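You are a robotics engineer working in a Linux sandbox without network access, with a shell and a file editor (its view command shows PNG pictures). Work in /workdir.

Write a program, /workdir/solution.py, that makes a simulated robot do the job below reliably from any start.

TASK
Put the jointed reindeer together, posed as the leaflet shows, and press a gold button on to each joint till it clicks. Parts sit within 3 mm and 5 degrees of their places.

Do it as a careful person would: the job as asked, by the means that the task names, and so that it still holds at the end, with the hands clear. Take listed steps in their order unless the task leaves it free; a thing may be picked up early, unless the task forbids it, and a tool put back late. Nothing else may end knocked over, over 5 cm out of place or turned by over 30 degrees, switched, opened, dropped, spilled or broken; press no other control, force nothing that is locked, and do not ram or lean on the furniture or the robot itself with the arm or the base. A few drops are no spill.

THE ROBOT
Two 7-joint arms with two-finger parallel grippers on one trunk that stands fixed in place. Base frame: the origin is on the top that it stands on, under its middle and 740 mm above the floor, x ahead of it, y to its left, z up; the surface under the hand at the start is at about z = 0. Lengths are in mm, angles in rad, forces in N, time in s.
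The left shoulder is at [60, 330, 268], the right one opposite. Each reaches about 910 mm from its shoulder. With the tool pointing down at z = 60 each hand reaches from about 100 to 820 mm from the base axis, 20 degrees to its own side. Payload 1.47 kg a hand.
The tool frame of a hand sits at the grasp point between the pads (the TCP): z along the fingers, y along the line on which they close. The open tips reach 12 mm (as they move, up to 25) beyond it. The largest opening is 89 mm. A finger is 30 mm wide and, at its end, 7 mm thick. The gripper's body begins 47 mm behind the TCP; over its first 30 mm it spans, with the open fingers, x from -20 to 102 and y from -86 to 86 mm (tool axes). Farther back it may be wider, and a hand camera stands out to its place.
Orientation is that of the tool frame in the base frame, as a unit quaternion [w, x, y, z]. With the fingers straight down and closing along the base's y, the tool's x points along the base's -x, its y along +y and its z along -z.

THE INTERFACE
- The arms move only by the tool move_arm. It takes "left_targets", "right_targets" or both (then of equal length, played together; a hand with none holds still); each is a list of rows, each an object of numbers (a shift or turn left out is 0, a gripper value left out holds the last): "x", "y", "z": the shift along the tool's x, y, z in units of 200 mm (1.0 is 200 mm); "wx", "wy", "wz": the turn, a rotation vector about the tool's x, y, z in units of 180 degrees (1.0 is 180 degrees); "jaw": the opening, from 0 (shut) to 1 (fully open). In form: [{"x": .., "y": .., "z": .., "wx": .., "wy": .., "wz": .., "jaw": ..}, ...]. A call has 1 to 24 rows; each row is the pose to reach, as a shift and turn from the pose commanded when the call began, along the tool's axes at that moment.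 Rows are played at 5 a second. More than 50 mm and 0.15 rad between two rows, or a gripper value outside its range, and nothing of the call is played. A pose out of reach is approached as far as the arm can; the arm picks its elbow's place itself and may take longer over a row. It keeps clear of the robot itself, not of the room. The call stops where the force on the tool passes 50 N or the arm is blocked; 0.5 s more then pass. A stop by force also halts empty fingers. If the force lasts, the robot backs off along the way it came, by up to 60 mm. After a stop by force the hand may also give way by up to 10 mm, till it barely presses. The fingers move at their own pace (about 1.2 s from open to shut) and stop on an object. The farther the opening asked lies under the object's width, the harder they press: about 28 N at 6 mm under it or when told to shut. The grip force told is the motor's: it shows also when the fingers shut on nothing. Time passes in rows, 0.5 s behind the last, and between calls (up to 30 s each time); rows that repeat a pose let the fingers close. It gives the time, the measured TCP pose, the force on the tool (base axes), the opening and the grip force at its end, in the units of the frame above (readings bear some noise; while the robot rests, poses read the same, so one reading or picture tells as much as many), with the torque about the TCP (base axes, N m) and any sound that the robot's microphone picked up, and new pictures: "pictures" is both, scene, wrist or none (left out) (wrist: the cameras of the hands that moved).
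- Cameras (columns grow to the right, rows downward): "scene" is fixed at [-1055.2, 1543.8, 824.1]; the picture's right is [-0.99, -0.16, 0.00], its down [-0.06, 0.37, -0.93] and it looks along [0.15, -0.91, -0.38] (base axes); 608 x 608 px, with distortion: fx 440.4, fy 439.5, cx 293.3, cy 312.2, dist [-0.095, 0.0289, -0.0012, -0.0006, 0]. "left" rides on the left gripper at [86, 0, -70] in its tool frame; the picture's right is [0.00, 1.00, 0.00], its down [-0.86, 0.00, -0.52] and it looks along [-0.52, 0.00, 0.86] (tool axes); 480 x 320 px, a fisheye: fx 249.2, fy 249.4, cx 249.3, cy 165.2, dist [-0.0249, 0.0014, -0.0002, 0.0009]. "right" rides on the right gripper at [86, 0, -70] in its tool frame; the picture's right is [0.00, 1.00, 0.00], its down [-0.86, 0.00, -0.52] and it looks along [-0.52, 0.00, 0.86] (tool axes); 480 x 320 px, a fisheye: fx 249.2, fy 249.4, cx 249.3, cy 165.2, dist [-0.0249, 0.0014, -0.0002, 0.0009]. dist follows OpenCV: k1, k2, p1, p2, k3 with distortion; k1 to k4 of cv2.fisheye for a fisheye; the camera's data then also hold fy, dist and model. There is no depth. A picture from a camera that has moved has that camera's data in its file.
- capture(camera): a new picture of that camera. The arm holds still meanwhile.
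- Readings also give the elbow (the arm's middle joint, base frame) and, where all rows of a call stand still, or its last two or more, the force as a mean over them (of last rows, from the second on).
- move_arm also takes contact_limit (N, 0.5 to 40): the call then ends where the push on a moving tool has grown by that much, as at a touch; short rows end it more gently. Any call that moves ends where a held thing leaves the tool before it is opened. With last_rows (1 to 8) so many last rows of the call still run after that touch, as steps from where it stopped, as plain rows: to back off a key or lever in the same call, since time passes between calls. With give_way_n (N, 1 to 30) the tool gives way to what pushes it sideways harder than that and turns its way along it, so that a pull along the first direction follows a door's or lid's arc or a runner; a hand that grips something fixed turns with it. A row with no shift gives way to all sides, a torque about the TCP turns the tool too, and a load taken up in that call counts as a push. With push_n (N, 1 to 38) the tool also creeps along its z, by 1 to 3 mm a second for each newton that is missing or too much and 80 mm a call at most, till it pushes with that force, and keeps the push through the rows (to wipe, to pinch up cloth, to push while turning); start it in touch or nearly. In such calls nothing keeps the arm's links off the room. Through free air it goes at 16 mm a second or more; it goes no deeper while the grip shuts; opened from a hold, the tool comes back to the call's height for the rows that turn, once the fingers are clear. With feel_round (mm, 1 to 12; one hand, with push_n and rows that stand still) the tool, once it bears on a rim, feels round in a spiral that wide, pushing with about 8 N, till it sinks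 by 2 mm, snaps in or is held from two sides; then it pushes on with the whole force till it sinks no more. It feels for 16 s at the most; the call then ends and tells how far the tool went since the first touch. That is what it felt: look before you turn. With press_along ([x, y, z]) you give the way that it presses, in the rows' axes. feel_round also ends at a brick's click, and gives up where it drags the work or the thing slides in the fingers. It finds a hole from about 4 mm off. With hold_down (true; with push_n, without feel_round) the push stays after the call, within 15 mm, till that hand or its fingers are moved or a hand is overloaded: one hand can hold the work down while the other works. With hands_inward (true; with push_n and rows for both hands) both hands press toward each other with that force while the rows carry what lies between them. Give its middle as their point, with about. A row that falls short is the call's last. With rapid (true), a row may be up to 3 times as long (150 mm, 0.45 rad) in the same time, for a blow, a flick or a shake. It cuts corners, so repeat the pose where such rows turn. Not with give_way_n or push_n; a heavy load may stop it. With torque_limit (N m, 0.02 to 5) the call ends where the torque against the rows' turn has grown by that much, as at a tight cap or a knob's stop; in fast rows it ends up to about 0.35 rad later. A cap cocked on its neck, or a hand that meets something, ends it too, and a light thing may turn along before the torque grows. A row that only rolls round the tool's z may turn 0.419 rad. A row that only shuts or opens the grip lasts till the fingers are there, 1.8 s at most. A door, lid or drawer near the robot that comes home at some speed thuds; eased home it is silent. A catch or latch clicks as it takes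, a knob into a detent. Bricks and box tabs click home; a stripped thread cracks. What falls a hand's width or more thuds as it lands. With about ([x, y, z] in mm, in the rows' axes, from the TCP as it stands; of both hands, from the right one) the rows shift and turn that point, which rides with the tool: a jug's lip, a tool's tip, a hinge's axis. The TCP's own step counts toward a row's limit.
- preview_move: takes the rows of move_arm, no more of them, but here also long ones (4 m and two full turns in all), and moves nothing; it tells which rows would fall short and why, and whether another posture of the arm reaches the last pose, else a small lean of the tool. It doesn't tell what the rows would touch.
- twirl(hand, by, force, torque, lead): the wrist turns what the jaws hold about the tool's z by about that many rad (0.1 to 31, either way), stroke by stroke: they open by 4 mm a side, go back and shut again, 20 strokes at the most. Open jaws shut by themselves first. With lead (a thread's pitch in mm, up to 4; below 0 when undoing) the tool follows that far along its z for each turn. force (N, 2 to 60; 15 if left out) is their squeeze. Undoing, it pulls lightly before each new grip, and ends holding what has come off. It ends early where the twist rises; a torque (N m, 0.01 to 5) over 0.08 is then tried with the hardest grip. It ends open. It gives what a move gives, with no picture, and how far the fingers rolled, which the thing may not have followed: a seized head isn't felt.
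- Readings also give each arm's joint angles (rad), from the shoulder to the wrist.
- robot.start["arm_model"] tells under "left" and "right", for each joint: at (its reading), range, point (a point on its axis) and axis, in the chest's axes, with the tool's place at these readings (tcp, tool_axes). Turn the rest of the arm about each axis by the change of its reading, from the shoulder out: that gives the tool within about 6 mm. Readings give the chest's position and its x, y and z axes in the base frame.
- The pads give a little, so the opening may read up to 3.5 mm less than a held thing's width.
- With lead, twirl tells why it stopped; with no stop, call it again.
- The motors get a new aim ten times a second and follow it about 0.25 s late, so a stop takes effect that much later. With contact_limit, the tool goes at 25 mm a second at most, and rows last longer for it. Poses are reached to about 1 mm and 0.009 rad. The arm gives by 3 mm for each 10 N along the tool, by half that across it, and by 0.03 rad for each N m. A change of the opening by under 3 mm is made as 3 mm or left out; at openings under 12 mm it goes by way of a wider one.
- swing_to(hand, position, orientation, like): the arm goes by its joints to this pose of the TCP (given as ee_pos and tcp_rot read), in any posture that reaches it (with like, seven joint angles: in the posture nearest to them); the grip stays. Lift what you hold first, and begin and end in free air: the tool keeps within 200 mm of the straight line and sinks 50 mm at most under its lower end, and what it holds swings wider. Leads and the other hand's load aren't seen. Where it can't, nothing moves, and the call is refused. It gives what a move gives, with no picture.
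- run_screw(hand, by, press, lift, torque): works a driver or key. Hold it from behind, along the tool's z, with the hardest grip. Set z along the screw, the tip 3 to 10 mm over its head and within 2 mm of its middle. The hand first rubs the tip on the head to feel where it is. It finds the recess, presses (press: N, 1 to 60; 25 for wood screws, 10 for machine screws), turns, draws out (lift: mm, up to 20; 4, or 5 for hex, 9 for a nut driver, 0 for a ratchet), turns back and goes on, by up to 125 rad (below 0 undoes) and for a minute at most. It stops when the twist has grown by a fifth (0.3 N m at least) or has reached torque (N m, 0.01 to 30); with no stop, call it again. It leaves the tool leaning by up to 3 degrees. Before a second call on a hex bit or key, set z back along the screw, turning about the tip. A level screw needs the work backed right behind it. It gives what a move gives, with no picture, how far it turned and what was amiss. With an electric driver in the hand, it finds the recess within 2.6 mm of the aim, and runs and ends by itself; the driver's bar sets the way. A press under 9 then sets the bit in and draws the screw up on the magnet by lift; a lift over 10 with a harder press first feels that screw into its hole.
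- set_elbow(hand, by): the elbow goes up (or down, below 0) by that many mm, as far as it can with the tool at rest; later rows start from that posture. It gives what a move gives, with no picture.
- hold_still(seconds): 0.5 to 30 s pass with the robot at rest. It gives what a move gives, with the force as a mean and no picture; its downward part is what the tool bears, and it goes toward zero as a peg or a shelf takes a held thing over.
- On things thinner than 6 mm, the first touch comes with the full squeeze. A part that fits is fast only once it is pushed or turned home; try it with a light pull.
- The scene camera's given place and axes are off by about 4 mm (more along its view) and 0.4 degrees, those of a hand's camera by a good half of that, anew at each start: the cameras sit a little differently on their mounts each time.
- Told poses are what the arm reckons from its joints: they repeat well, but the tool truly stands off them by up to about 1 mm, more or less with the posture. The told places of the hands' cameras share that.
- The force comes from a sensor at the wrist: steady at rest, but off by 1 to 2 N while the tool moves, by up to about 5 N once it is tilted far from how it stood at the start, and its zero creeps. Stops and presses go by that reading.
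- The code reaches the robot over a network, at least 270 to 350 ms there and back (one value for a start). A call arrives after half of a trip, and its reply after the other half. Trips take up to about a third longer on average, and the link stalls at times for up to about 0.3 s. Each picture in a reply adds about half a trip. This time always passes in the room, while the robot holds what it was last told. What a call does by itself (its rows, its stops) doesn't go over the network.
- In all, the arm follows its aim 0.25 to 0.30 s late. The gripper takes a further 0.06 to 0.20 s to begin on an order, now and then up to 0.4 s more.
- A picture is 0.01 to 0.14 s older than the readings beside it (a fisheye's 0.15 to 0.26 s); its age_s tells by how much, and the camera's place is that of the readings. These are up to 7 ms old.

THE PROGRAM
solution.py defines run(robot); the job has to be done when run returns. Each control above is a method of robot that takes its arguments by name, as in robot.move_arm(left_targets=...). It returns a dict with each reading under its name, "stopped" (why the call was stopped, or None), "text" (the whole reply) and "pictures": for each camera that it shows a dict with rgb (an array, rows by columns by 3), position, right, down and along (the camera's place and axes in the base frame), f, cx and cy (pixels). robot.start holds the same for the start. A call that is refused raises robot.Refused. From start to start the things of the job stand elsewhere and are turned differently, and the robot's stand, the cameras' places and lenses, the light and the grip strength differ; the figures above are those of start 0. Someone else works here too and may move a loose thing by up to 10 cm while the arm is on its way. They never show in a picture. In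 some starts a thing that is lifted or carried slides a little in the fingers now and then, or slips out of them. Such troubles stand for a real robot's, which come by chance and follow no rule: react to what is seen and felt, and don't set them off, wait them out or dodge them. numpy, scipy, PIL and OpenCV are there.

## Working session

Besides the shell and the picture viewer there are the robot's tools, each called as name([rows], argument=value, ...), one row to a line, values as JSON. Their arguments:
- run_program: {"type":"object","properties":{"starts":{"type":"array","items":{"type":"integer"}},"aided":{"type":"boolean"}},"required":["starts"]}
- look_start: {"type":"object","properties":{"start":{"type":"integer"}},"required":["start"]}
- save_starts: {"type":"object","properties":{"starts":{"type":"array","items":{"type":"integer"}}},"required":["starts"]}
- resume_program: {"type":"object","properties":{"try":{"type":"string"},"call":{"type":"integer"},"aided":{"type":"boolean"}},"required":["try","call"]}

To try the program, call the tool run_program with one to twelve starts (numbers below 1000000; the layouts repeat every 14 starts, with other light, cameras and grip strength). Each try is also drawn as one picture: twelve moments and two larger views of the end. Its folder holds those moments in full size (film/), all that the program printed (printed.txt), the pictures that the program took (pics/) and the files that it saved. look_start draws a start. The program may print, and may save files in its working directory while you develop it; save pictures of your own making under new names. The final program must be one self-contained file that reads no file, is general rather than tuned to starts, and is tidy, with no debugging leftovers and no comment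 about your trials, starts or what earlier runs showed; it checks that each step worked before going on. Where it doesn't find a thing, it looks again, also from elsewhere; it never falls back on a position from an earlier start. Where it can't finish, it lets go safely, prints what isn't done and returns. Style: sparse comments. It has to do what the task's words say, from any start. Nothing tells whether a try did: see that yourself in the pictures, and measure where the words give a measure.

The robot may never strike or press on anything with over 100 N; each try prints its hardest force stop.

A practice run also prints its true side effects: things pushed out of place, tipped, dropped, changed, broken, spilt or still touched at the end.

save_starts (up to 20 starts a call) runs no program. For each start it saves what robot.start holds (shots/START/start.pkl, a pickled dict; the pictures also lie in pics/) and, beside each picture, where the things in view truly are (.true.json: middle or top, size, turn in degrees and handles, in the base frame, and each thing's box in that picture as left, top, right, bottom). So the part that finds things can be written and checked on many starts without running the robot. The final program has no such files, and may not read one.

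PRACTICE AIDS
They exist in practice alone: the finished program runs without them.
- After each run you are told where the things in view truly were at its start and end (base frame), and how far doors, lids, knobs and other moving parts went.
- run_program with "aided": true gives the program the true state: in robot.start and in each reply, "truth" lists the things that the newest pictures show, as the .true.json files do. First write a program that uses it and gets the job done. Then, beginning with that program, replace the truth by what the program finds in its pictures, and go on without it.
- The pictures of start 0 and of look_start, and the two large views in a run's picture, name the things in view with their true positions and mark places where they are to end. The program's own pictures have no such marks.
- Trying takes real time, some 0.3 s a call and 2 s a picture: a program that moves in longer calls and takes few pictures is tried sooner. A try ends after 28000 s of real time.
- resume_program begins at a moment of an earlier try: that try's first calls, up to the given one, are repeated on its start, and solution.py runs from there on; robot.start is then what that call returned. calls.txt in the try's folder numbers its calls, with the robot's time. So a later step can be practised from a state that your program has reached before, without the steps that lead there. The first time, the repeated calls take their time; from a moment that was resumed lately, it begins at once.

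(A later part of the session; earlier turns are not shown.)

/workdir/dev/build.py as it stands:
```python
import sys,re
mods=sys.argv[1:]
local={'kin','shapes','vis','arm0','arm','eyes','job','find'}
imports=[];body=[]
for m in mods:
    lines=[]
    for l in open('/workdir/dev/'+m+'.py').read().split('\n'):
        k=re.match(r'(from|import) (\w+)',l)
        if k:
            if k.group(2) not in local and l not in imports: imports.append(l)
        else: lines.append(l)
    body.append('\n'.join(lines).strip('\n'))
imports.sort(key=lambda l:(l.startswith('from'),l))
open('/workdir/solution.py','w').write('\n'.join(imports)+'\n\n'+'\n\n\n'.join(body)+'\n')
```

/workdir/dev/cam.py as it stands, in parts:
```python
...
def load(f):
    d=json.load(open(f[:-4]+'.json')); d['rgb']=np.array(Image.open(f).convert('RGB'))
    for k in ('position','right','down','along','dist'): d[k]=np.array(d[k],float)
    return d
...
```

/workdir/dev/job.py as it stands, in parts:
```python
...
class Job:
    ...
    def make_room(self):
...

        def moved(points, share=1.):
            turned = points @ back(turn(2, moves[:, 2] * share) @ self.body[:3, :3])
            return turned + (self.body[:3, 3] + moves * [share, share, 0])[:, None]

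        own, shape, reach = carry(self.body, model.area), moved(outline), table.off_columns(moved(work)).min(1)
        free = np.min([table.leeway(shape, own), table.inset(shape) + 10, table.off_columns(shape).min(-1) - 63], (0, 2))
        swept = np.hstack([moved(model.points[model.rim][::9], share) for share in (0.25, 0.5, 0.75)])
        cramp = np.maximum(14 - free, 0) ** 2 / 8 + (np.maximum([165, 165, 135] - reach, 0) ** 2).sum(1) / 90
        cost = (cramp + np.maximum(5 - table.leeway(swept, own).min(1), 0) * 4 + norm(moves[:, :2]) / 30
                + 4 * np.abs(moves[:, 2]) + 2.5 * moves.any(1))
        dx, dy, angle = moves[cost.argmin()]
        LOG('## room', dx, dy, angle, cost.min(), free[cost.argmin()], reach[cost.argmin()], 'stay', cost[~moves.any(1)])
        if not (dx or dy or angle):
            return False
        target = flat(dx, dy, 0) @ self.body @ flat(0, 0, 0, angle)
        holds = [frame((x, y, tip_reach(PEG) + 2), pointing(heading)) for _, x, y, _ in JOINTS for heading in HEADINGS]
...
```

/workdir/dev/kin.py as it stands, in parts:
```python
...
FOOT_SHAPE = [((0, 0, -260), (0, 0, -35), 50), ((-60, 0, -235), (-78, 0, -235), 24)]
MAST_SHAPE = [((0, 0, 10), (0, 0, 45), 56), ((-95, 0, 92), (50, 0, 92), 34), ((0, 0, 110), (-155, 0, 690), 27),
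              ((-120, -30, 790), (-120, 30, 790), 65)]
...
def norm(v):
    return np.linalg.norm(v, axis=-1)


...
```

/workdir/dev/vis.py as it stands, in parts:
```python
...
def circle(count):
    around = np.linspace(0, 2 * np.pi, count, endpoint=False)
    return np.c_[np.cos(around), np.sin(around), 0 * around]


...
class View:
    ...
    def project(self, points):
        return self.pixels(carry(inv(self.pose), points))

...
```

View /tmp/m.png

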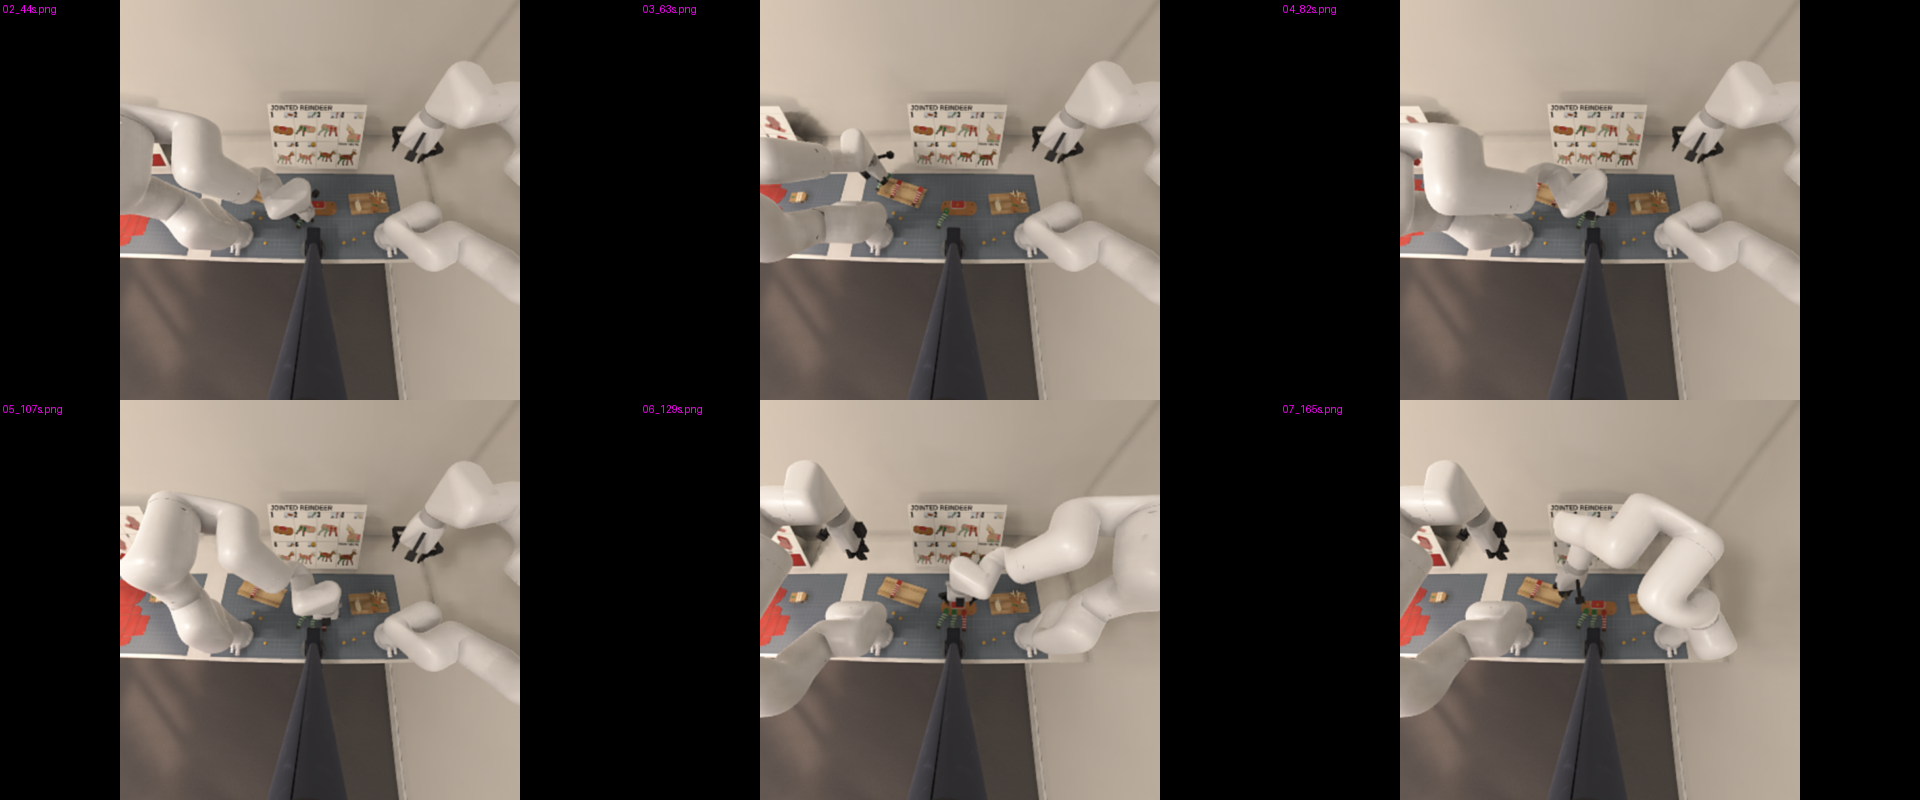

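```bash
cd /workdir/dev; sed -i 's/((-95, 0, 92), (50, 0, 92), 34)/((-95, 0, 92), (43, 0, 92), 34)/' kin.py; sed -i 's/\[165, 165, 135\] - reach/[165, 165, 152] - reach/' job.py; python3 build.py kin shapes vis arm dbg0 job; (timeout 550 python3 sim.py 10 2 5 > /tmp/a.txt 2>&1 &) ; timeout 550 python3 sim.py 0 1 3 > /tmp/b.txt 2>&1; sleep 5; cat /tmp/a.txt /tmp/b.txt
```

```text
--- seed 10
Trying again: the tail is not on its peg
While clearing the hands: no way there for the right arm
The reindeer is finished.
    calls 500 snaps 12 cpu 107
--- seed 2
Trying again: the body is not where it was
Trying again: the body is not where it was
Trying again: the body is not where it was
Trying again: the body is not where it was
Trying again: the body is not where it was
Trying again: the body is not where it was
The reindeer is finished.
    calls 635 snaps 12 cpu 123
--- seed 0
The reindeer is finished.
    calls 476 snaps 12 cpu 84
--- seed 1
Trying again: no way there for the right arm
Trying again: no way there for the right arm
Trying again: no way there for the right arm
Trying again: no way there for the right arm
Trying again: no way there for the right arm
Trying again: no way there for the right arm
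Trying again: no way there for the right arm
Trying again: no way there for the right arm
Not done: head, button on the hind leg, button on the hind leg, button on the foreleg, button on the foreleg, button on the tail, button on the head
    calls 439 snaps 0 cpu 53
--- seed 3
Trying again: the head is not on its peg
Trying again: the head is not on its peg
Trying again: out of reach
Trying again: out of reach
Trying again: out of reach
Trying again: out of reach
Trying again: out of reach
Trying again: out of reach
Trying again: out of reach
Trying again: out of reach
Not done: button on the hind leg, button on the hind leg, button on the foreleg, button on the foreleg
    calls 522 snaps 4 cpu 135
```

```bash
cd /tmp/fake; grep -B12 -A3 "TROUBLE" 10/log.txt | cut -c1-200 | head -30; tail -8 10/log.txt | cut -c1-200; echo ======; grep -B7 "TROUBLE" 2/log.txt | cut -c1-200 | head -50; echo =====;  grep -B24 "TROUBLE" 1/log.txt | cut -c1-200 | head -26
```

```text
   37 left move [228.8  53.9  29.9] err [-0.  0.  0.] f [0 0 0] w 21.5 clr 78 
   37 ## thread 0 0 1.9775571402647074e-06 [-0.  0.]
   37 left move [228.8  53.9  29.9] err [0. 0. 0.] f [0 0 0] w 28.5 clr 78 
   37 left move [228.8  53.9  51.9] err [0. 0. 0.] f [0 0 0] w 28.5 clr 79 
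   37 ## body [190.72 -23.43   4.  ] yaw -91.6 tilt [ 0. -0.] 0.76
   37 ## measure 4 [ 1.67 -0.06  0.01] yaw -7.5 tilt [ 0.9 -5.8] 0.27
   37 ## measure 4 [ 0.09  0.03 -0.  ] yaw 1.6 tilt [ 0.7 -5.8] 0.03
   37 ## measure 4 [ 1.52 -0.06 -0.01] yaw -7.9 tilt [ 0.3 -5.8] 0.25
   37 ## measure 4 [-0.02  0.01 -0.  ] yaw 14.4 tilt [ 0.1 -5.8] 0.03
   37 ## measure 4 [ 1.14 -0.04 -0.02] yaw -9.0 tilt [-0.4 -5.8] 0.2
   37 ## measure 4 [-0.06  0.01 -0.  ] yaw 22.9 tilt [ 0.1 -5.8] 0.03
   37 ## measure 4 [ 0.65 -0.2  -0.  ] yaw -10.6 tilt [-1.1 -5.7] 0.2
   37 ## TROUBLE the tail is not on its peg
   37 left move [228.8  53.9  71.9] err [-0.  0.  0.] f [0 0 0] w 28.5 clr 81 
   37 plans [(np.float64(2.8), 48), (np.float64(2.8), 6), (np.float64(3.0), 48), (np.float64(3.0), 42)]
   37 left swing [209.   9. 134.] [ 0.8  -0.34  0.13  2.76  0.9   0.71 -1.87] dq 0.0 clr 81 
   86 ## measure 4 [0.47 0.15 0.  ] yaw 3.6 tilt [ 2.1 -5.5] 0.64
   86 ## measure 4 [-0.1   0.63 -0.05] yaw -0.6 tilt [-2.1 -5.3] 0.67
   86 ## measure 5 [0.84 0.1  0.  ] yaw -0.3 tilt [-0.3 -1.1] 0.87
   86 right move [197.8 -24.4 139.1] err [-0. -0.  0.] f [0 0 0] w 70.0 clr 85 
   91 NOROUTE 36.0 [-2.74  0.58 -2.24  2.72  0.31  0.75  1.01] [ 0.36 -1.01 -0.23  2.54 -0.14  1.46 -0.37]
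   97 NOROUTE 52.0 [-2.74  0.58 -2.24  2.72  0.31  0.75  1.01] [ 0.36 -1.01 -0.23  2.54 -0.14  1.46 -0.37]
  102 NOROUTE 22.0 [-2.74  0.58 -2.24  2.72  0.31  0.75  1.01] [ 0.36 -1.01 -0.23  2.54 -0.14  1.46 -0.37]
  107 NOROUTE 36.0 [-2.74  0.58 -2.24  2.72  0.31  0.75  1.01] [ 0.36 -1.01 -0.23  2.54 -0.14  1.46 -0.37]
======
  142 ## held [ 0.99 -0.61  0.  ] yaw -0.1 tilt [ 0. -0.] 0.96
  142 plans [(np.float64(3.1), 0), (np.float64(3.2), 0), (np.float64(3.2), 0), (np.float64(3.5), 0)]
  142 left swing [217.  84.  62.] [ 1.48 -0.29 -0.54  2.86 -0.29  0.55  2.2 ] dq 0.0 clr 67 
  142 left move [217.3  84.1  43.6] err [-0.  0.  0.] f [0 0 0] w 21.5 clr 65 
  142    free [-0.01 -0.09 -0.07] yaw -0.1 tilt [ 0.6 -0.4] 0.9
  142 ## held [0.   0.01 0.  ] yaw 0.0 tilt [ 0. -0.] 0.89
  142 ## body [187.88   2.75   4.  ] yaw -93.6 tilt [-0. -0.] 0.44
  142 ## TROUBLE the body is not where it was
--
  144 ## held [ 1.03 -0.63  0.  ] yaw 0.0 tilt [ 0. -0.] 0.94
  144 plans [(np.float64(1.3), 0), (np.float64(1.6), 0), (np.float64(1.7), 0), (np.float64(2.0), 0)]
  144 left swing [217.  84.  62.] [ 1.37 -0.28 -0.41  2.87 -0.21  0.54  2.14] dq 0.0 clr 66 
  144 left move [217.5  84.2  43.6] err [-0.  0.  0.] f [0 0 0] w 21.5 clr 65 
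  144    free [ 0.01 -0.1  -0.1 ] yaw -0.0 tilt [ 0.2 -0.5] 0.9
  144 ## held [ 0.   -0.02  0.  ] yaw -0.0 tilt [ 0. -0.] 0.89
  144 ## body [187.79   2.91   4.  ] yaw -93.9 tilt [ 0. -0.] 0.47
  144 ## TROUBLE the body is not where it was
--
  146 ## held [ 0.97 -0.6   0.  ] yaw -0.0 tilt [ 0. -0.] 0.98
  146 plans [(np.float64(1.3), 0), (np.float64(1.5), 0), (np.float64(1.7), 0), (np.float64(2.1), 0)]
  146 left swing [217.  84.  62.] [ 1.36 -0.28 -0.41  2.87 -0.21  0.54  2.14] dq 0.0 clr 66 
  146 left move [217.4  84.1  43.6] err [-0.  0.  0.] f [0 0 0] w 21.5 clr 65 
  147    free [-0.02 -0.05 -0.04] yaw -0.1 tilt [ 0.7 -0.4] 0.92
  147 ## held [ 0.03 -0.    0.  ] yaw 0.0 tilt [ 0. -0.] 0.91
  147 ## body [187.79   2.81   4.  ] yaw -93.9 tilt [-0. -0.] 0.46
  147 ## TROUBLE the body is not where it was
--
  149 ## held [ 1.08 -0.67  0.  ] yaw 0.1 tilt [-0. -0.] 0.98
  149 plans [(np.float64(1.3), 0), (np.float64(1.5), 0), (np.float64(1.7), 0), (np.float64(2.1), 0)]
  149 left swing [217.  84.  62.] [ 1.37 -0.28 -0.41  2.87 -0.22  0.54  2.14] dq 0.0 clr 66 
  149 left move [217.4  84.2  43.6] err [-0.  0.  0.] f [0 0 0] w 21.5 clr 65 
  149    free [ 0.   -0.03 -0.03] yaw -0.0 tilt [-0.  -0.5] 0.9
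  149 ## held [ 0.02 -0.02  0.  ] yaw 0.0 tilt [-0. -0.] 0.87
  149 ## body [187.81   2.4    4.  ] yaw -93.9 tilt [-0. -0.] 0.47
  149 ## TROUBLE the body is not where it was
--
  151 ## held [ 0.97 -0.63  0.  ] yaw -0.1 tilt [ 0. -0.] 0.96
  151 plans [(np.float64(1.3), 0), (np.float64(1.5), 0), (np.float64(1.7), 0), (np.float64(2.1), 0)]
  151 left swing [217.  84.  62.] [ 1.36 -0.28 -0.41  2.87 -0.21  0.54  2.14] dq 0.0 clr 66 
  151 left move [217.5  84.2  43.6] err [-0.  0.  0.] f [0 0 0] w 21.5 clr 65 
  151    free [-0.   -0.05 -0.04] yaw -0.0 tilt [ 0.5 -0.5] 0.88
  151 ## held [-0.01  0.    0.  ] yaw -0.0 tilt [ 0. -0.] 0.89
  151 ## body [187.81   2.93   4.  ] yaw -93.9 tilt [-0. -0.] 0.46
  151 ## TROUBLE the body is not where it was
--
  153 ## held [ 1.08 -0.66  0.  ] yaw 0.1 tilt [-0. -0.] 0.98
  153 plans [(np.float64(1.3), 0), (np.float64(1.6), 0), (np.float64(1.7), 0), (np.float64(2.1), 0)]
  153 left swing [217.  84.  62.] [ 1.37 -0.28 -0.41  2.87 -0.21  0.54  2.14] dq 0.0 clr 66 
  153 left move [217.4  84.1  43.6] err [-0.  0.  0.] f [0 0 0] w 21.5 clr 65 
  153    free [ 0.01 -0.05 -0.05] yaw -0.0 tilt [-0.1 -0.5] 0.9
=====
  119 right move [ 159.1 -157.1   61.7] err [-0.  0.  0.] f [0 0 0] w 28.5 clr 30 
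  119 plans [(np.float64(4.5), 12), (np.float64(4.6), 24), (np.float64(4.6), 24), (np.float64(4.7), 18)]
  119 right swing [201. 140.  94.] [-0.78 -0.7   1.77  2.27 -1.65 -0.58  2.07] dq 0.0 clr 58 
  119 right move [201.5 139.6  93.7] err [0. 0. 0.] f [0 0 0] w 70.0 clr 58 
  120    seen head 0.97 [254.8  152.76  16.  ] yaw 91.1 tilt [0. 0.]
  120    seen head 0.16 [254.95 152.68  16.  ] yaw 34.0 tilt [-0. -0.]
  120    seen head 0.14 [254.87 152.7   16.  ] yaw 142.6 tilt [0. 0.]
  120    seen head 0.08 [206.91 159.18   4.  ] yaw 30.5 tilt [0. 0.]
  120 ## found head 0.97 [254.8  152.76  16.  ] yaw 91.1 tilt [0. 0.]
  120 right move [201.5 139.6  93.7] err [ 0. -0. -0.] f [0 0 0] w 41.0 clr 58 
  120 plans [(np.float64(9.2), 1), (np.float64(9.4), 1), (np.float64(9.4), 1), (np.float64(9.7), 1)]
  120 right swing [267. 207. 263.] [-0.34 -0.12  1.43  2.26 -1.24  0.02  2.03] dq 0.0 clr 38 
  120 right swing [293. 192. 233.] [-0.16  0.11  1.29  2.25 -1.07  0.26  2.02] dq 0.0 clr 43 
  120 right swing [238. 160.  61.] [ 0.42  0.6   0.87  1.99 -0.62  0.84  2.08] dq 0.0 clr 59 
  120 right move [238.1 160.5  59.4] err [-0. -0. -0.] f [0 0 0] w 41.0 clr 60 
  120 ## pick head [-0.05  0.1  -0.  ] yaw -0.0 tilt [-0. -0.] 1.0 [ 8.   16.6  21.37] yaw -115.8 tilt [0. 0.]
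  120 right move [238.  160.4  49.4] err [ 0. -0.  0.] f [0 0 0] w 41.0 clr 64 
  120 right move [238.  160.4  37.4] err [-0. -0.  0.] f [0 0 0] w 41.0 clr 70 
  120 right move [238.  160.4  37.4] err [-0. -0.  0.] f [0 0 0] w 41.0 clr 70 
  121 right move [238.  160.4  37.4] err [0. 0. 0.] f [0 0 0] w 28.0 clr 70 
  121 right move [238.  160.4  59.4] err [-0. -0.  0.] f [0 0 0] w 28.0 clr 60 
  121    free [ 0.34  0.75 -0.7 ] yaw -0.0 tilt [-0.2 -0. ] 1.0
  121 ## held [ 0.53 -1.15 -0.  ] yaw -0.1 tilt [-0. -0.] 1.0
  121 plans []
  121 ## TROUBLE no way there for the right arm
--
```

```bash
cd /tmp/fake; grep "##" 3/log.txt | grep -v "## body\|## held" | cut -c1-130 | sed -n 1,95p
```

```text
  142 ## mat [ -40. -812.] [380.  48.] [np.float64(4.371320235092837), np.float64(5.341240656632832)] 0.2997884283683204
  145 ## leads body [array([ 189., -391.])]
  147 ## leads head []
  150 ## leads tail [array([105., -86.])]
  152 ## leads hind leg [array([ 164., -165.]), array([137., -55.])]
  155 ## leads foreleg [array([ 189., -226.]), array([ 152., -113.])]
  155 ## leads button [array([ -11., -135.]), array([   3., -529.]), array([  91., -614.]), array([ 100., -669.]), array([  0., -8
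  156 ## found body 0.97 [ 193.44 -383.95    4.  ] yaw -108.2 tilt [-0. -0.]
  159 ## cal right [-2.34 -0.43 -1.01] [ 9.02  0.12 -0.97] 0.9979570990806946 [np.float64(-2.6), np.float64(1.0), np.float64(-1.0)
  161 ## room 80.0 -8.0 0.0 5.2186403094020966 18.439088914585774 [666.67 163.13 396.33] stay [325.]
  164 ## found body 0.97 [ 270.92 -394.17    4.  ] yaw -108.2 tilt [-0.  0.]
  166 ## room 16.0 -48.0 0.0 4.186548085423135 15.231546211727817 [717.21 195.6  444.24] stay [24.54]
  168 ## found body 0.98 [ 287.01 -442.08    4.  ] yaw -108.1 tilt [-0. -0.]
  170 ## room 0.0 0.0 0.0 0.0 15.231546211727817 [717.15 195.63 444.2 ] stay [0.]
  171 ## found hind leg 0.94 [ 211.17 -155.2    16.  ] yaw -73.0 tilt [-0. -0.]
  172 ## pick hind leg [ 0.02 -0.01  0.  ] yaw -0.0 tilt [ 0. -0.] 1.0 [ -2.3  -37.    21.57] yaw 74.0 tilt [0. 0.]
  172 ## thread 0 0 2.1335731595684138e-05 [-0. -0.]
  172 ## measure 0 [-0.07  0.28  0.04] yaw -0.0 tilt [-0.   0.2] 0.99
  173 ## found hind leg 0.94 [178.15 -46.2   16.  ] yaw -73.0 tilt [ 0. -0.]
  173 ## pick hind leg [0.01 0.02 0.  ] yaw -0.1 tilt [ 0. -0.] 1.0 [ -2.3  -37.    21.57] yaw 74.0 tilt [0. 0.]
  175 ## thread 0 0 8.90523794438991e-06 [-0. -0.]
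  175 ## measure 1 [-0.01  0.23  0.04] yaw 0.0 tilt [-0.   0.2] 0.99
  177 ## found foreleg 0.93 [ 228.38 -210.28   16.  ] yaw -73.0 tilt [-0. -0.]
  177 ## pick foreleg [0.06 0.03 0.  ] yaw -0.1 tilt [ 0. -0.] 0.99 [  1.   -40.    21.59] yaw 91.5 tilt [0. 0.]
  177 ## thread 0 0 1.4474528665431308e-05 [-0. -0.]
  177 ## measure 2 [-0.08  0.25  0.03] yaw 0.1 tilt [-0.2  0.3] 1.0
  178 ## found foreleg 0.92 [ 194.38 -101.24   16.  ] yaw -72.9 tilt [-0. -0.]
  178 ## pick foreleg [ 0.12 -0.05  0.  ] yaw -0.1 tilt [-0.  0.] 0.99 [  1.   -40.    21.59] yaw -88.5 tilt [0. 0.]
  179 ## thread 0 0 1.811151435759939e-05 [-0.  0.]
  179 ## measure 3 [ 0.47 -0.01 -0.03] yaw 0.0 tilt [0.  1.1] 1.0
  188 ## found tail 0.96 [ 192.62 -590.15   16.  ] yaw -68.9 tilt [ 0. -0.]
  188 ## pick tail [-0.05 -0.1  -0.  ] yaw -0.0 tilt [0. 0.] 0.95 [-1.3  19.   21.57] yaw -85.6 tilt [0. 0.]
  188 ## thread 0 0 9.84501244971625e-07 [-0.  0.]
  188 ## measure 4 [ 0.02 -0.41  0.04] yaw -0.0 tilt [ 0.1 -5.8] 0.69
  188 ## measure 4 [ 0.03 -0.42  0.04] yaw 0.1 tilt [ 0.8 -5.7] 0.68
  188 ## measure 4 [ 0.02 -0.41  0.04] yaw -0.1 tilt [-0.6 -5.7] 0.69
  188 ## measure 4 [ 0.03 -0.41  0.04] yaw 0.3 tilt [ 1.5 -5.5] 0.68
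  188 ## measure 4 [ 0.   -0.41  0.04] yaw -0.3 tilt [-1.3 -5.6] 0.69
  188 ## measure 4 [ 0.03 -0.42  0.03] yaw 22.1 tilt [ 0.2 -5.8] 0.31
  188 ## measure 4 [ 0.02 -0.43  0.03] yaw -23.5 tilt [ 0.2 -5.8] 0.43
  191 ## found head 0.98 [ 211.4 -659.1   16. ] yaw -69.0 tilt [-0. -0.]
  191 ## pick head [ 0.03 -0.   -0.  ] yaw 0.0 tilt [-0. -0.] 1.0 [ 8.   16.6  21.37] yaw 64.2 tilt [0. 0.]
  191 ## thread 0 0 9.134411680378207e-06 [-0.  0.]
  191 ## measure 5 [ 0.09  0.38 -0.02] yaw -1.1 tilt [-0.9 -2. ] 0.06
  191 ## measure 5 [ 0.23  0.43 -0.02] yaw 4.8 tilt [-1. -2.] 0.08
  191 ## measure 5 [-0.27 -0.68  0.03] yaw -7.9 tilt [-0.9 -1.8] 0.09
  191 ## measure 5 [-0.22 -0.52  0.02] yaw 14.2 tilt [-0.9 -1.8] 0.03
  191 ## measure 5 [-1.65 -1.18  0.08] yaw -11.3 tilt [-0.8 -1.6] 0.14
  191 ## measure 5 [-0.07  0.02  0.  ] yaw 24.7 tilt [-1.  -1.9] 0.04
  191 ## measure 5 [-0.59 -0.63  0.04] yaw -21.7 tilt [-0.9 -1.8] 0.08
  191 ## TROUBLE the head is not on its peg
  192 ## found body 0.67 [ 286.87 -442.22    4.  ] yaw -108.1 tilt [-0. -0.]
  192 ## measure 0 [-0.09  0.    0.02] yaw -0.0 tilt [0.  1.2] 1.0
  192 ## measure 1 [-0.03  0.04  0.02] yaw -0.1 tilt [0.  1.3] 1.0
  192 ## measure 2 [-0.06  0.1   0.01] yaw 0.3 tilt [-0.   2.1] 0.98
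  192 ## measure 3 [ 0.99 -0.58 -0.  ] yaw 1.4 tilt [0.1 1.2] 1.0
  192 ## measure 4 [ 0.06 -0.01  0.  ] yaw 0.7 tilt [ 0.1 -5.7] 0.89
  193 ## found head 0.87 [ 277.33 -502.06    4.  ] yaw -122.3 tilt [-0. -0.]
  193 ## pick head [ 0.04  0.05 -0.  ] yaw 0.0 tilt [-0. -0.] 0.87 [ 8.   16.6  21.37] yaw 64.2 tilt [0. 0.]
  194 ## thread 0 0 8.848083421497677e-06 [-0.  0.]
  194 ## measure 5 [-0.04  0.16 -0.01] yaw -0.6 tilt [-1. -2.] 0.05
  194 ## measure 5 [ 0.25  0.53 -0.03] yaw 4.7 tilt [-1.  -2.1] 0.08
  194 ## measure 5 [ 0.22 -0.61  0.02] yaw -7.7 tilt [-1.  -1.8] 0.09
  194 ## measure 5 [-0.19 -0.37  0.02] yaw 14.1 tilt [-0.9 -1.8] 0.05
  194 ## measure 5 [-1.86 -1.17  0.09] yaw -11.5 tilt [-0.9 -1.7] 0.14
  194 ## measure 5 [-0.01  0.71 -0.03] yaw 25.6 tilt [-1.2 -1.9] 0.04
  194 ## measure 5 [-0.54 -0.89  0.05] yaw -21.3 tilt [-0.9 -1.7] 0.09
  194 ## TROUBLE the head is not on its peg
  194 ## found body 0.67 [ 286.89 -442.24    4.  ] yaw -108.1 tilt [-0. -0.]
  194 ## measure 0 [-0.09  0.07  0.02] yaw -0.1 tilt [0.  1.2] 0.99
  194 ## measure 1 [-0.06  0.1   0.02] yaw -0.1 tilt [0.  1.2] 1.0
  194 ## measure 2 [-0.05  0.1   0.02] yaw 0.1 tilt [-0.   1.1] 1.0
  194 ## measure 3 [ 1.02 -0.4  -0.01] yaw 2.2 tilt [0.1 2.3] 0.89
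  194 ## measure 4 [ 0.17 -0.21  0.02] yaw 0.7 tilt [ 0.1 -5.8] 0.79
  195 ## found head 0.87 [ 277.26 -502.3     4.  ] yaw -122.3 tilt [-0. -0.]
  195 ## pick head [-0.1  -0.08  0.  ] yaw -0.1 tilt [0. 0.] 0.9 [ 8.   16.6  21.37] yaw -115.8 tilt [0. 0.]
  196 ## thread 0 0 1.798334365332721e-05 [-0.  0.]
  196 ## measure 5 [-0.09 -0.31  0.03] yaw -0.0 tilt [-0.1 -0.1] 0.93
  197 ## found body 0.67 [ 286.88 -442.23    4.  ] yaw -108.1 tilt [ 0. -0.]
  197 ## measure 0 [-0.06  0.03  0.02] yaw -0.2 tilt [0.  1.2] 0.99
  197 ## measure 1 [-0.09  0.05  0.02] yaw -0.0 tilt [0.  1.3] 0.99
  197 ## measure 2 [-0.07  0.07  0.01] yaw 0.3 tilt [-0.   2.1] 0.98
  197 ## measure 3 [ 1.   -0.61 -0.  ] yaw 1.3 tilt [0.1 1.2] 1.0
  197 ## measure 4 [ 0.08 -0.06  0.01] yaw 0.7 tilt [ 0.  -5.7] 0.86
  197 ## measure 5 [ 0.27 -0.24  0.01] yaw 0.4 tilt [-0.6 -1.7] 0.88
  200 ## found button 0.96 [  -6.97 -132.01    8.3 ] yaw 0.0 tilt [-0. -0.]
  203 ## pick button [-0.07  0.03 -0.  ] yaw 0.0 tilt [-0. -0.] 1.0 [ 0.    0.   19.16] yaw -90.0 tilt [0. 0.]
  204 ## thread 0 0 1.8388299380944773e-06 [-0. -0.]
  204 ## push [-0.  -0.  -3.2] [0 0 0]  snap
  205 ## found body 0.67 [ 287.01 -442.1     4.  ] yaw -108.1 tilt [0. 0.]
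  205 ## measure 0 [-0.03 -0.04  0.02] yaw -0.2 tilt [0.  1.2] 1.0
  205 ## measure 1 [-0.04  0.04  0.01] yaw -0.1 tilt [0.1 2.1] 1.0
  205 ## measure 2 [-0.05  0.04  0.02] yaw 0.1 tilt [-0.1  1.1] 1.0
  205 ## measure 3 [ 1.02 -0.54  0.  ] yaw 1.1 tilt [0. 1.] 1.0
  205 ## measure 4 [ 0.05  0.05 -0.  ] yaw 1.2 tilt [ 0.  -5.8] 0.66
```

```bash
cd /tmp/fake; grep -A26 -m1 "## pick head" 3/log.txt | cut -c1-170; echo; grep -A14 -m1 "TROUBLE" 1/log.txt | cut -c1-170; grep "## room\|## found body" 1/log.txt | head -5; echo;  grep -B12 -m1 "out of reach" 3/log.txt | cut -c1-170; cat 3/things.txt
```

```text
  191 ## pick head [ 0.03 -0.   -0.  ] yaw 0.0 tilt [-0. -0.] 1.0 [ 8.   16.6  21.37] yaw 64.2 tilt [0. 0.]
  191 right move [ 229.8 -660.7   49.4] err [-0. -0.  0.] f [0 0 0] w 41.0 clr 81 
  191 right move [ 229.8 -660.7   37.4] err [-0.  0.  0.] f [0 0 0] w 41.0 clr 77 
  191 right move [ 229.8 -660.7   37.4] err [-0.  0.  0.] f [0 0 0] w 41.0 clr 77 
  191 right move [ 229.8 -660.7   37.4] err [-0.  0.  0.] f [0 0 0] w 28.0 clr 77 
  191 right move [ 229.8 -660.7   59.4] err [-0.  0.  0.] f [0 0 0] w 28.0 clr 72 
  191    free [-0.07 -0.39 -0.63] yaw 0.0 tilt [-0.1  0. ] 1.0
  191 ## held [-0.25 -0.5  -0.  ] yaw -0.0 tilt [-0. -0.] 1.0
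  191 plans [(np.float64(5.8), 0), (np.float64(5.9), 0), (np.float64(6.1), 0), (np.float64(6.2), 0)]
  191 right swing [ 297. -521.   61.] [-1.08 -0.23  0.44  2.82  0.19  0.53  0.12] dq 0.0 clr 27 
  191 right move [ 297.4 -521.2   43.4] err [-0.  0.  0.] f [0 0 0] w 28.0 clr 21 
  191    free [-0.07 -0.39 -0.61] yaw 0.0 tilt [-0.1 -0. ] 0.95
  191 ## held [-0.02 -0.   -0.  ] yaw -0.0 tilt [-0. -0.] 0.94
  191 ## body [ 282.55 -438.03    4.  ] yaw -112.4 tilt [-0. -0.] 0.51
  191 right move [ 287.2 -517.7   40.9] err [ 0. -0. -0.] f [0 0 0] w 28.0 clr 32 
  191 right move [ 287.2 -517.7   39.9] err [-0.  0.  0.] f [0 0 0] w 28.0 clr 32 
  191 right move [ 287.2 -517.7   29.7] err [-0.  0.  0.] f [0 0 0] w 28.0 clr 29 
  191 ## thread 0 0 9.134411680378207e-06 [-0.  0.]
  191 right move [ 287.2 -517.7   29.7] err [-0.  0.  0.] f [0 0 0] w 35.0 clr 59 
  191 right move [ 287.2 -517.7   51.7] err [-0.  0.  0.] f [0 0 0] w 35.0 clr 61 
  191 ## body [ 286.91 -441.91    4.  ] yaw -108.1 tilt [-0. -0.] 0.68
  191 ## measure 5 [ 0.09  0.38 -0.02] yaw -1.1 tilt [-0.9 -2. ] 0.06
  191 ## measure 5 [ 0.23  0.43 -0.02] yaw 4.8 tilt [-1. -2.] 0.08
  191 ## measure 5 [-0.27 -0.68  0.03] yaw -7.9 tilt [-0.9 -1.8] 0.09
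  191 ## measure 5 [-0.22 -0.52  0.02] yaw 14.2 tilt [-0.9 -1.8] 0.03
  191 ## measure 5 [-1.65 -1.18  0.08] yaw -11.3 tilt [-0.8 -1.6] 0.14
  191 ## measure 5 [-0.07  0.02  0.  ] yaw 24.7 tilt [-1.  -1.9] 0.04

  121 ## TROUBLE no way there for the right arm
  121 right move [238.  160.4  59.4] err [-0.  0. -0.] f [0 0 0] w 28.0 clr 60 
  121 plans [(np.float64(3.8), 3), (np.float64(4.2), 3), (np.float64(4.2), 3), (np.float64(4.7), 3)]
  121 right swing [120. 138.  61.] [ 0.51  0.47  0.95  2.2  -0.57  0.74  2.3 ] dq 0.0 clr 38 
  121 right move [107.9 123.8  47.7] err [ 0. -0.  0.] f [0 0 0] w 28.0 clr 37 
  121 right move [107.9 123.8  25.7] err [-0. -0. -0.] f [0 0 0] w 28.0 clr 39 
  121 right move [107.9 123.8  25.7] err [-0. -0. -0.] f [0 0 0] w 35.0 clr 37 
  121 right move [107.9 123.8  47.7] err [ 0. -0.  0.] f [0 0 0] w 35.0 clr 34 
  121 right move [119.8 138.2  61.4] err [ 0. -0. -0.] f [0 0 0] w 35.0 clr 38 
  121 plans [(np.float64(1.7), 60), (np.float64(1.9), 60), (np.float64(2.1), 60), (np.float64(2.9), 60)]
  121 right swing [199. -49. 134.] [ 0.39 -0.12  0.95  2.42 -0.29  1.2   2.53] dq 0.0 clr 79 
  121 right move [166.5 -42.2 133.7] err [-0. -0.  0.] f [0 0 0] w 70.0 clr 49 
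  121    seen body 0.68 [185.01 -74.3    4.  ] yaw 92.9 tilt [ 0. -0.]
  121    seen body 0.14 [151.4  -87.98   4.  ] yaw -87.8 tilt [-0. -0.]
  121 ## found body 0.68 [185.01 -74.3    4.  ] yaw 92.9 tilt [ 0. -0.]
  106 ## found body 0.97 [144.28 -74.42   4.  ] yaw 93.1 tilt [-0.  0.]
  110 ## room 40.0 0.0 0.0 4.175570333187052 13.171257982296112 [345.76 199.75 147.2 ] stay [220.09]
  111 ## found body 0.97 [185.07 -74.31   4.  ] yaw 93.0 tilt [-0. -0.]
  112 ## room 0.0 0.0 0.0 0.3351870543281825 13.197251200849138 [345.76 199.74 147.21] stay [0.34]
  121 ## found body 0.68 [185.01 -74.3    4.  ] yaw 92.9 tilt [ 0. -0.]

  211    seen button 0.24 [ 149.08 -250.15    8.3 ] yaw -0.0 tilt [-0. -0.]
  211    seen button 0.23 [ 88.45 -52.35   8.3 ] yaw 0.0 tilt [-0.  0.]
  211    seen button 0.08 [ 112.78 -131.62    8.3 ] yaw 0.0 tilt [ 0. -0.]
  211    seen button 0.07 [102.51 -47.91   8.3 ] yaw -0.0 tilt [-0.  0.]
  211    seen button 0.07 [121.96 -41.71   8.3 ] yaw -0.0 tilt [-0.  0.]
  211    seen button 0.06 [ 109.77 -121.85    8.3 ] yaw 0.0 tilt [-0. -0.]
  211    seen button 0.06 [134.4  -37.97   8.3 ] yaw -0.0 tilt [-0.  0.]
  211    seen button 0.06 [154.27 -31.91   8.3 ] yaw -0.0 tilt [-0.  0.]
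  211    seen button 0.05 [ 117.38 -146.74    8.3 ] yaw 0.0 tilt [-0. -0.]
  211    seen button 0.04 [ 92.43 -65.18   8.3 ] yaw -0.0 tilt [0. 0.]
  211    seen button 0.04 [ 102.95 -100.06    8.3 ] yaw 0.0 tilt [0. 0.]
  211 ## found button 0.96 [  8.01 -88.04   8.3 ] yaw 0.0 tilt [-0.  0.]
  215 ## TROUBLE out of reach
body [ 191. -386.] -108
hind leg [178. -46.] -73
hind leg [ 211. -155.] -73
foreleg [ 194. -101.] -73
foreleg [ 228. -210.] -73
tail [ 193. -590.] -69
head [ 211. -659.] -69
button [  96. -607.] -118
button [  -3. -226.] -112
button [ 105. -661.] -124
button [  -7. -132.] -104
button [   9. -523.] -127
button [  8. -88.] -98
```

```bash
cd /workdir/dev; python3 - <<'EOF'
import glob,cam,numpy as np,cv2
from PIL import Image
c=[]
for f in glob.glob('/workdir/runs/*/pics/*.png'):
    if 'scene' in f: continue
    try: p=cam.load(f)
    except Exception as e: continue
    d=np.array([0,0,50])-p['position']; a=d@p['along']/np.linalg.norm(d)
    uv=cam.project(p,[0,0,40])
    if a>0.7 and 30<uv[0]<450 and 30<uv[1]<250: c.append((np.linalg.norm(d),f))
c.sort(); out=[]
for d,f in c[:8]:
    p=cam.load(f); im=cv2.resize(p['rgb'],None,fx=3,fy=3,interpolation=cv2.INTER_CUBIC); im=(255*(im/255.)**0.6).astype(np.uint8)
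    t=np.linspace(0,6.28,40)
    for r,z,col in ((50,0,(255,0,0)),(50,50,(0,255,0))):
        for u in cam.project(p,np.c_[r*np.cos(t),r*np.sin(t),0*t+z]): cv2.circle(im,tuple((u*3+1).astype(int)),1,col,-1)
    u=(cam.project(p,[0,0,50])*3).astype(int); im=cv2.getRectSubPix(im,(450,450),tuple(map(float,u))); out.append(im); print(f,p['position'].round())
Image.fromarray(np.vstack([np.hstack(out[:4]),np.hstack(out[4:])])).save('/tmp/m.png')
EOF
```

```text
Traceback (most recent call last):
  File "<stdin>", line 18, in <module>
ValueError: need at least one array to concatenate
```

View /tmp/m.png

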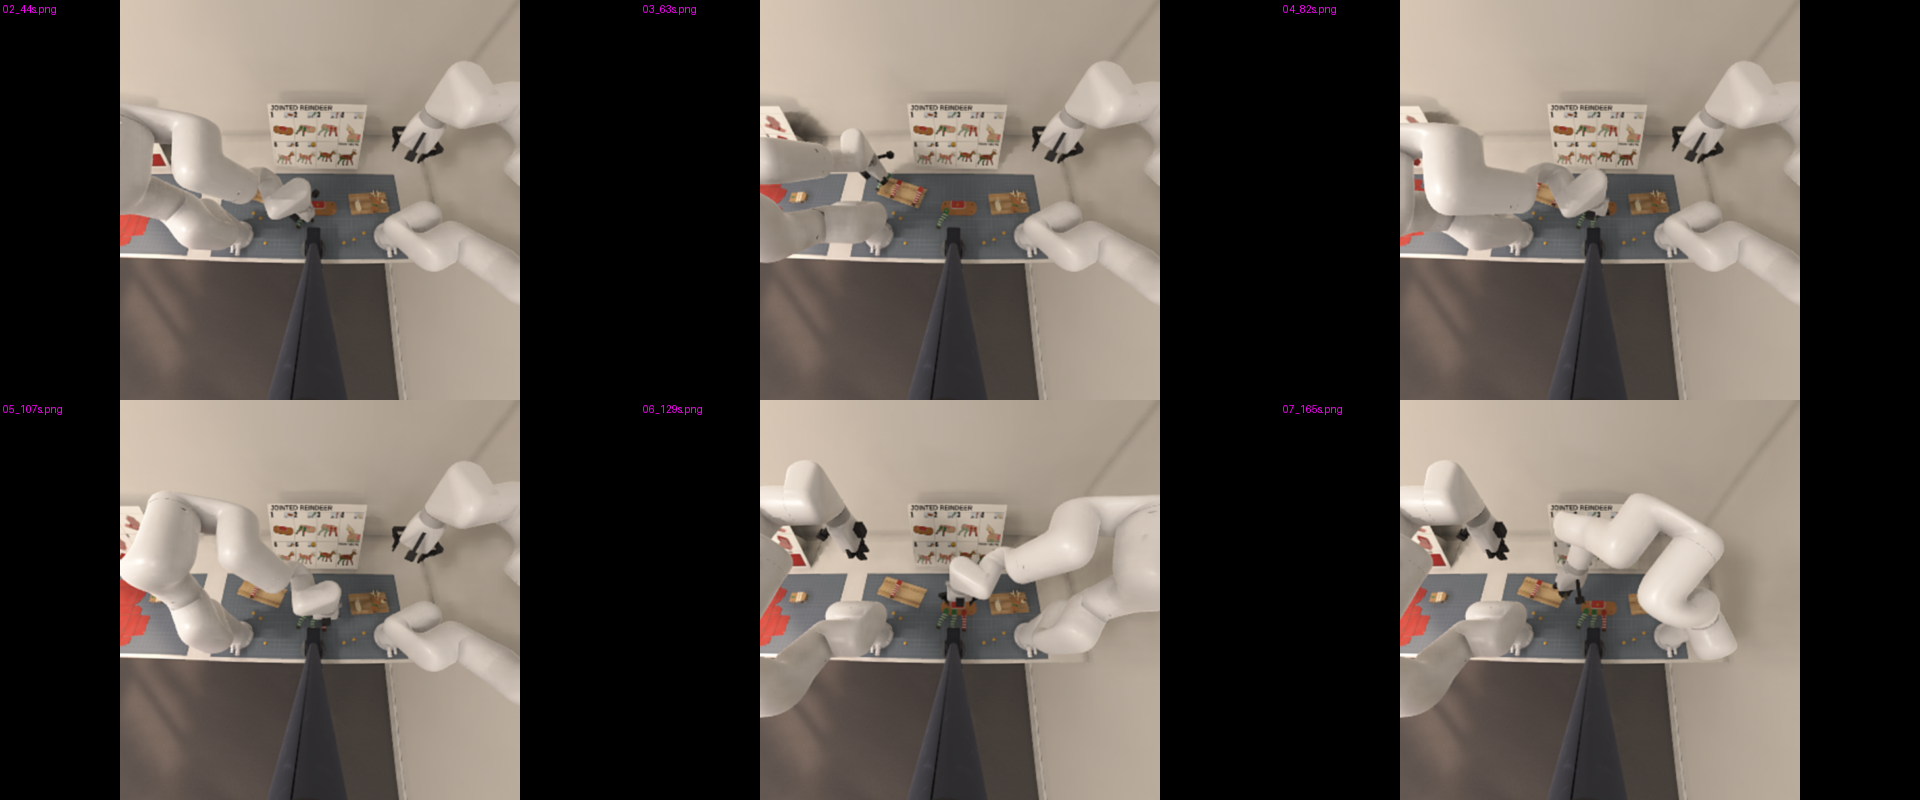

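```bash
cd /workdir; ls runs/010_start10/pics | head -5; ls runs/012_start3 runs/012_start3/pics; ls runs/002*/pics | head; du -sh runs
```

```text
000_left.json
000_left.png
000_right.json
000_right.png
000_scene.json
runs/012_start3:
calls.txt
film
film.png
log.txt
pics
printed.txt
solution.py
views.pkl

runs/012_start3/pics:
000_left.json
000_left.png
000_right.json
000_right.png
000_scene.json
000_scene.png
014_left.json
014_left.png
015_left.json
015_left.png
019_left.json
019_left.png
020_left.json
020_left.png
024_right.json
024_right.png
025_right.json
025_right.png
029_right.json
029_right.png
030_right.json
030_right.png
000_left.json
000_left.png
000_right.json
000_right.png
000_scene.json
000_scene.png
131M	runs
```

```bash
cd /workdir/dev; cat > /tmp/t2.py <<'EOF'
import sys; sys.path.insert(0,'/workdir/dev')
import glob,cam,numpy as np,cv2
from PIL import Image
c=[]
for f in glob.glob('/workdir/runs/*/pics/*.png'):
    if 'scene' in f: continue
    p=cam.load(f)
    d=np.array([0,0,50])-p['position']; a=d@p['along']/np.linalg.norm(d)
    uv=cam.project(p,[0,0,40])
    if a>0.55 and 10<uv[0]<470 and 10<uv[1]<300: c.append((np.linalg.norm(d),f))
c.sort(); out=[]
for d,f in c[:8]:
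    p=cam.load(f); im=cv2.resize(p['rgb'],None,fx=3,fy=3,interpolation=cv2.INTER_CUBIC); im=(255*(im/255.)**0.6).astype(np.uint8)
    t=np.linspace(0,6.28,40)
    for r,z,col in ((50,0,(255,0,0)),(50,50,(0,255,0))):
        for u in cam.project(p,np.c_[r*np.cos(t),r*np.sin(t),0*t+z]): cv2.circle(im,tuple((u*3+1).astype(int)),1,col,-1)
    u=(cam.project(p,[0,0,50])*3).astype(int); im=cv2.getRectSubPix(im,(450,450),tuple(map(float,u))); out.append(im); print(f,p['position'].round())
out+=[out[0]*0]*(8-len(out))
Image.fromarray(np.vstack([np.hstack(out[:4]),np.hstack(out[4:])])).save('/tmp/m.png')
EOF
python3 /tmp/t2.py
```

```text
/workdir/runs/010_start10/pics/220_right.png [107. -90. 158.]
/workdir/runs/010_start10/pics/029_left.png [205.  -9. 113.]
/workdir/runs/009_start10/pics/027_left.png [206.  -9. 113.]
/workdir/runs/010_start10/pics/031_left.png [209.  -2. 112.]
/workdir/runs/010_start10/pics/038_left.png [210.  -2. 125.]
/workdir/runs/009_start10/pics/036_left.png [210.  -2. 125.]
/workdir/runs/008_start10/pics/042_right.png [ 222. -106.  129.]
/workdir/runs/009_start10/pics/006_left.png [ 223. -107.  130.]
```

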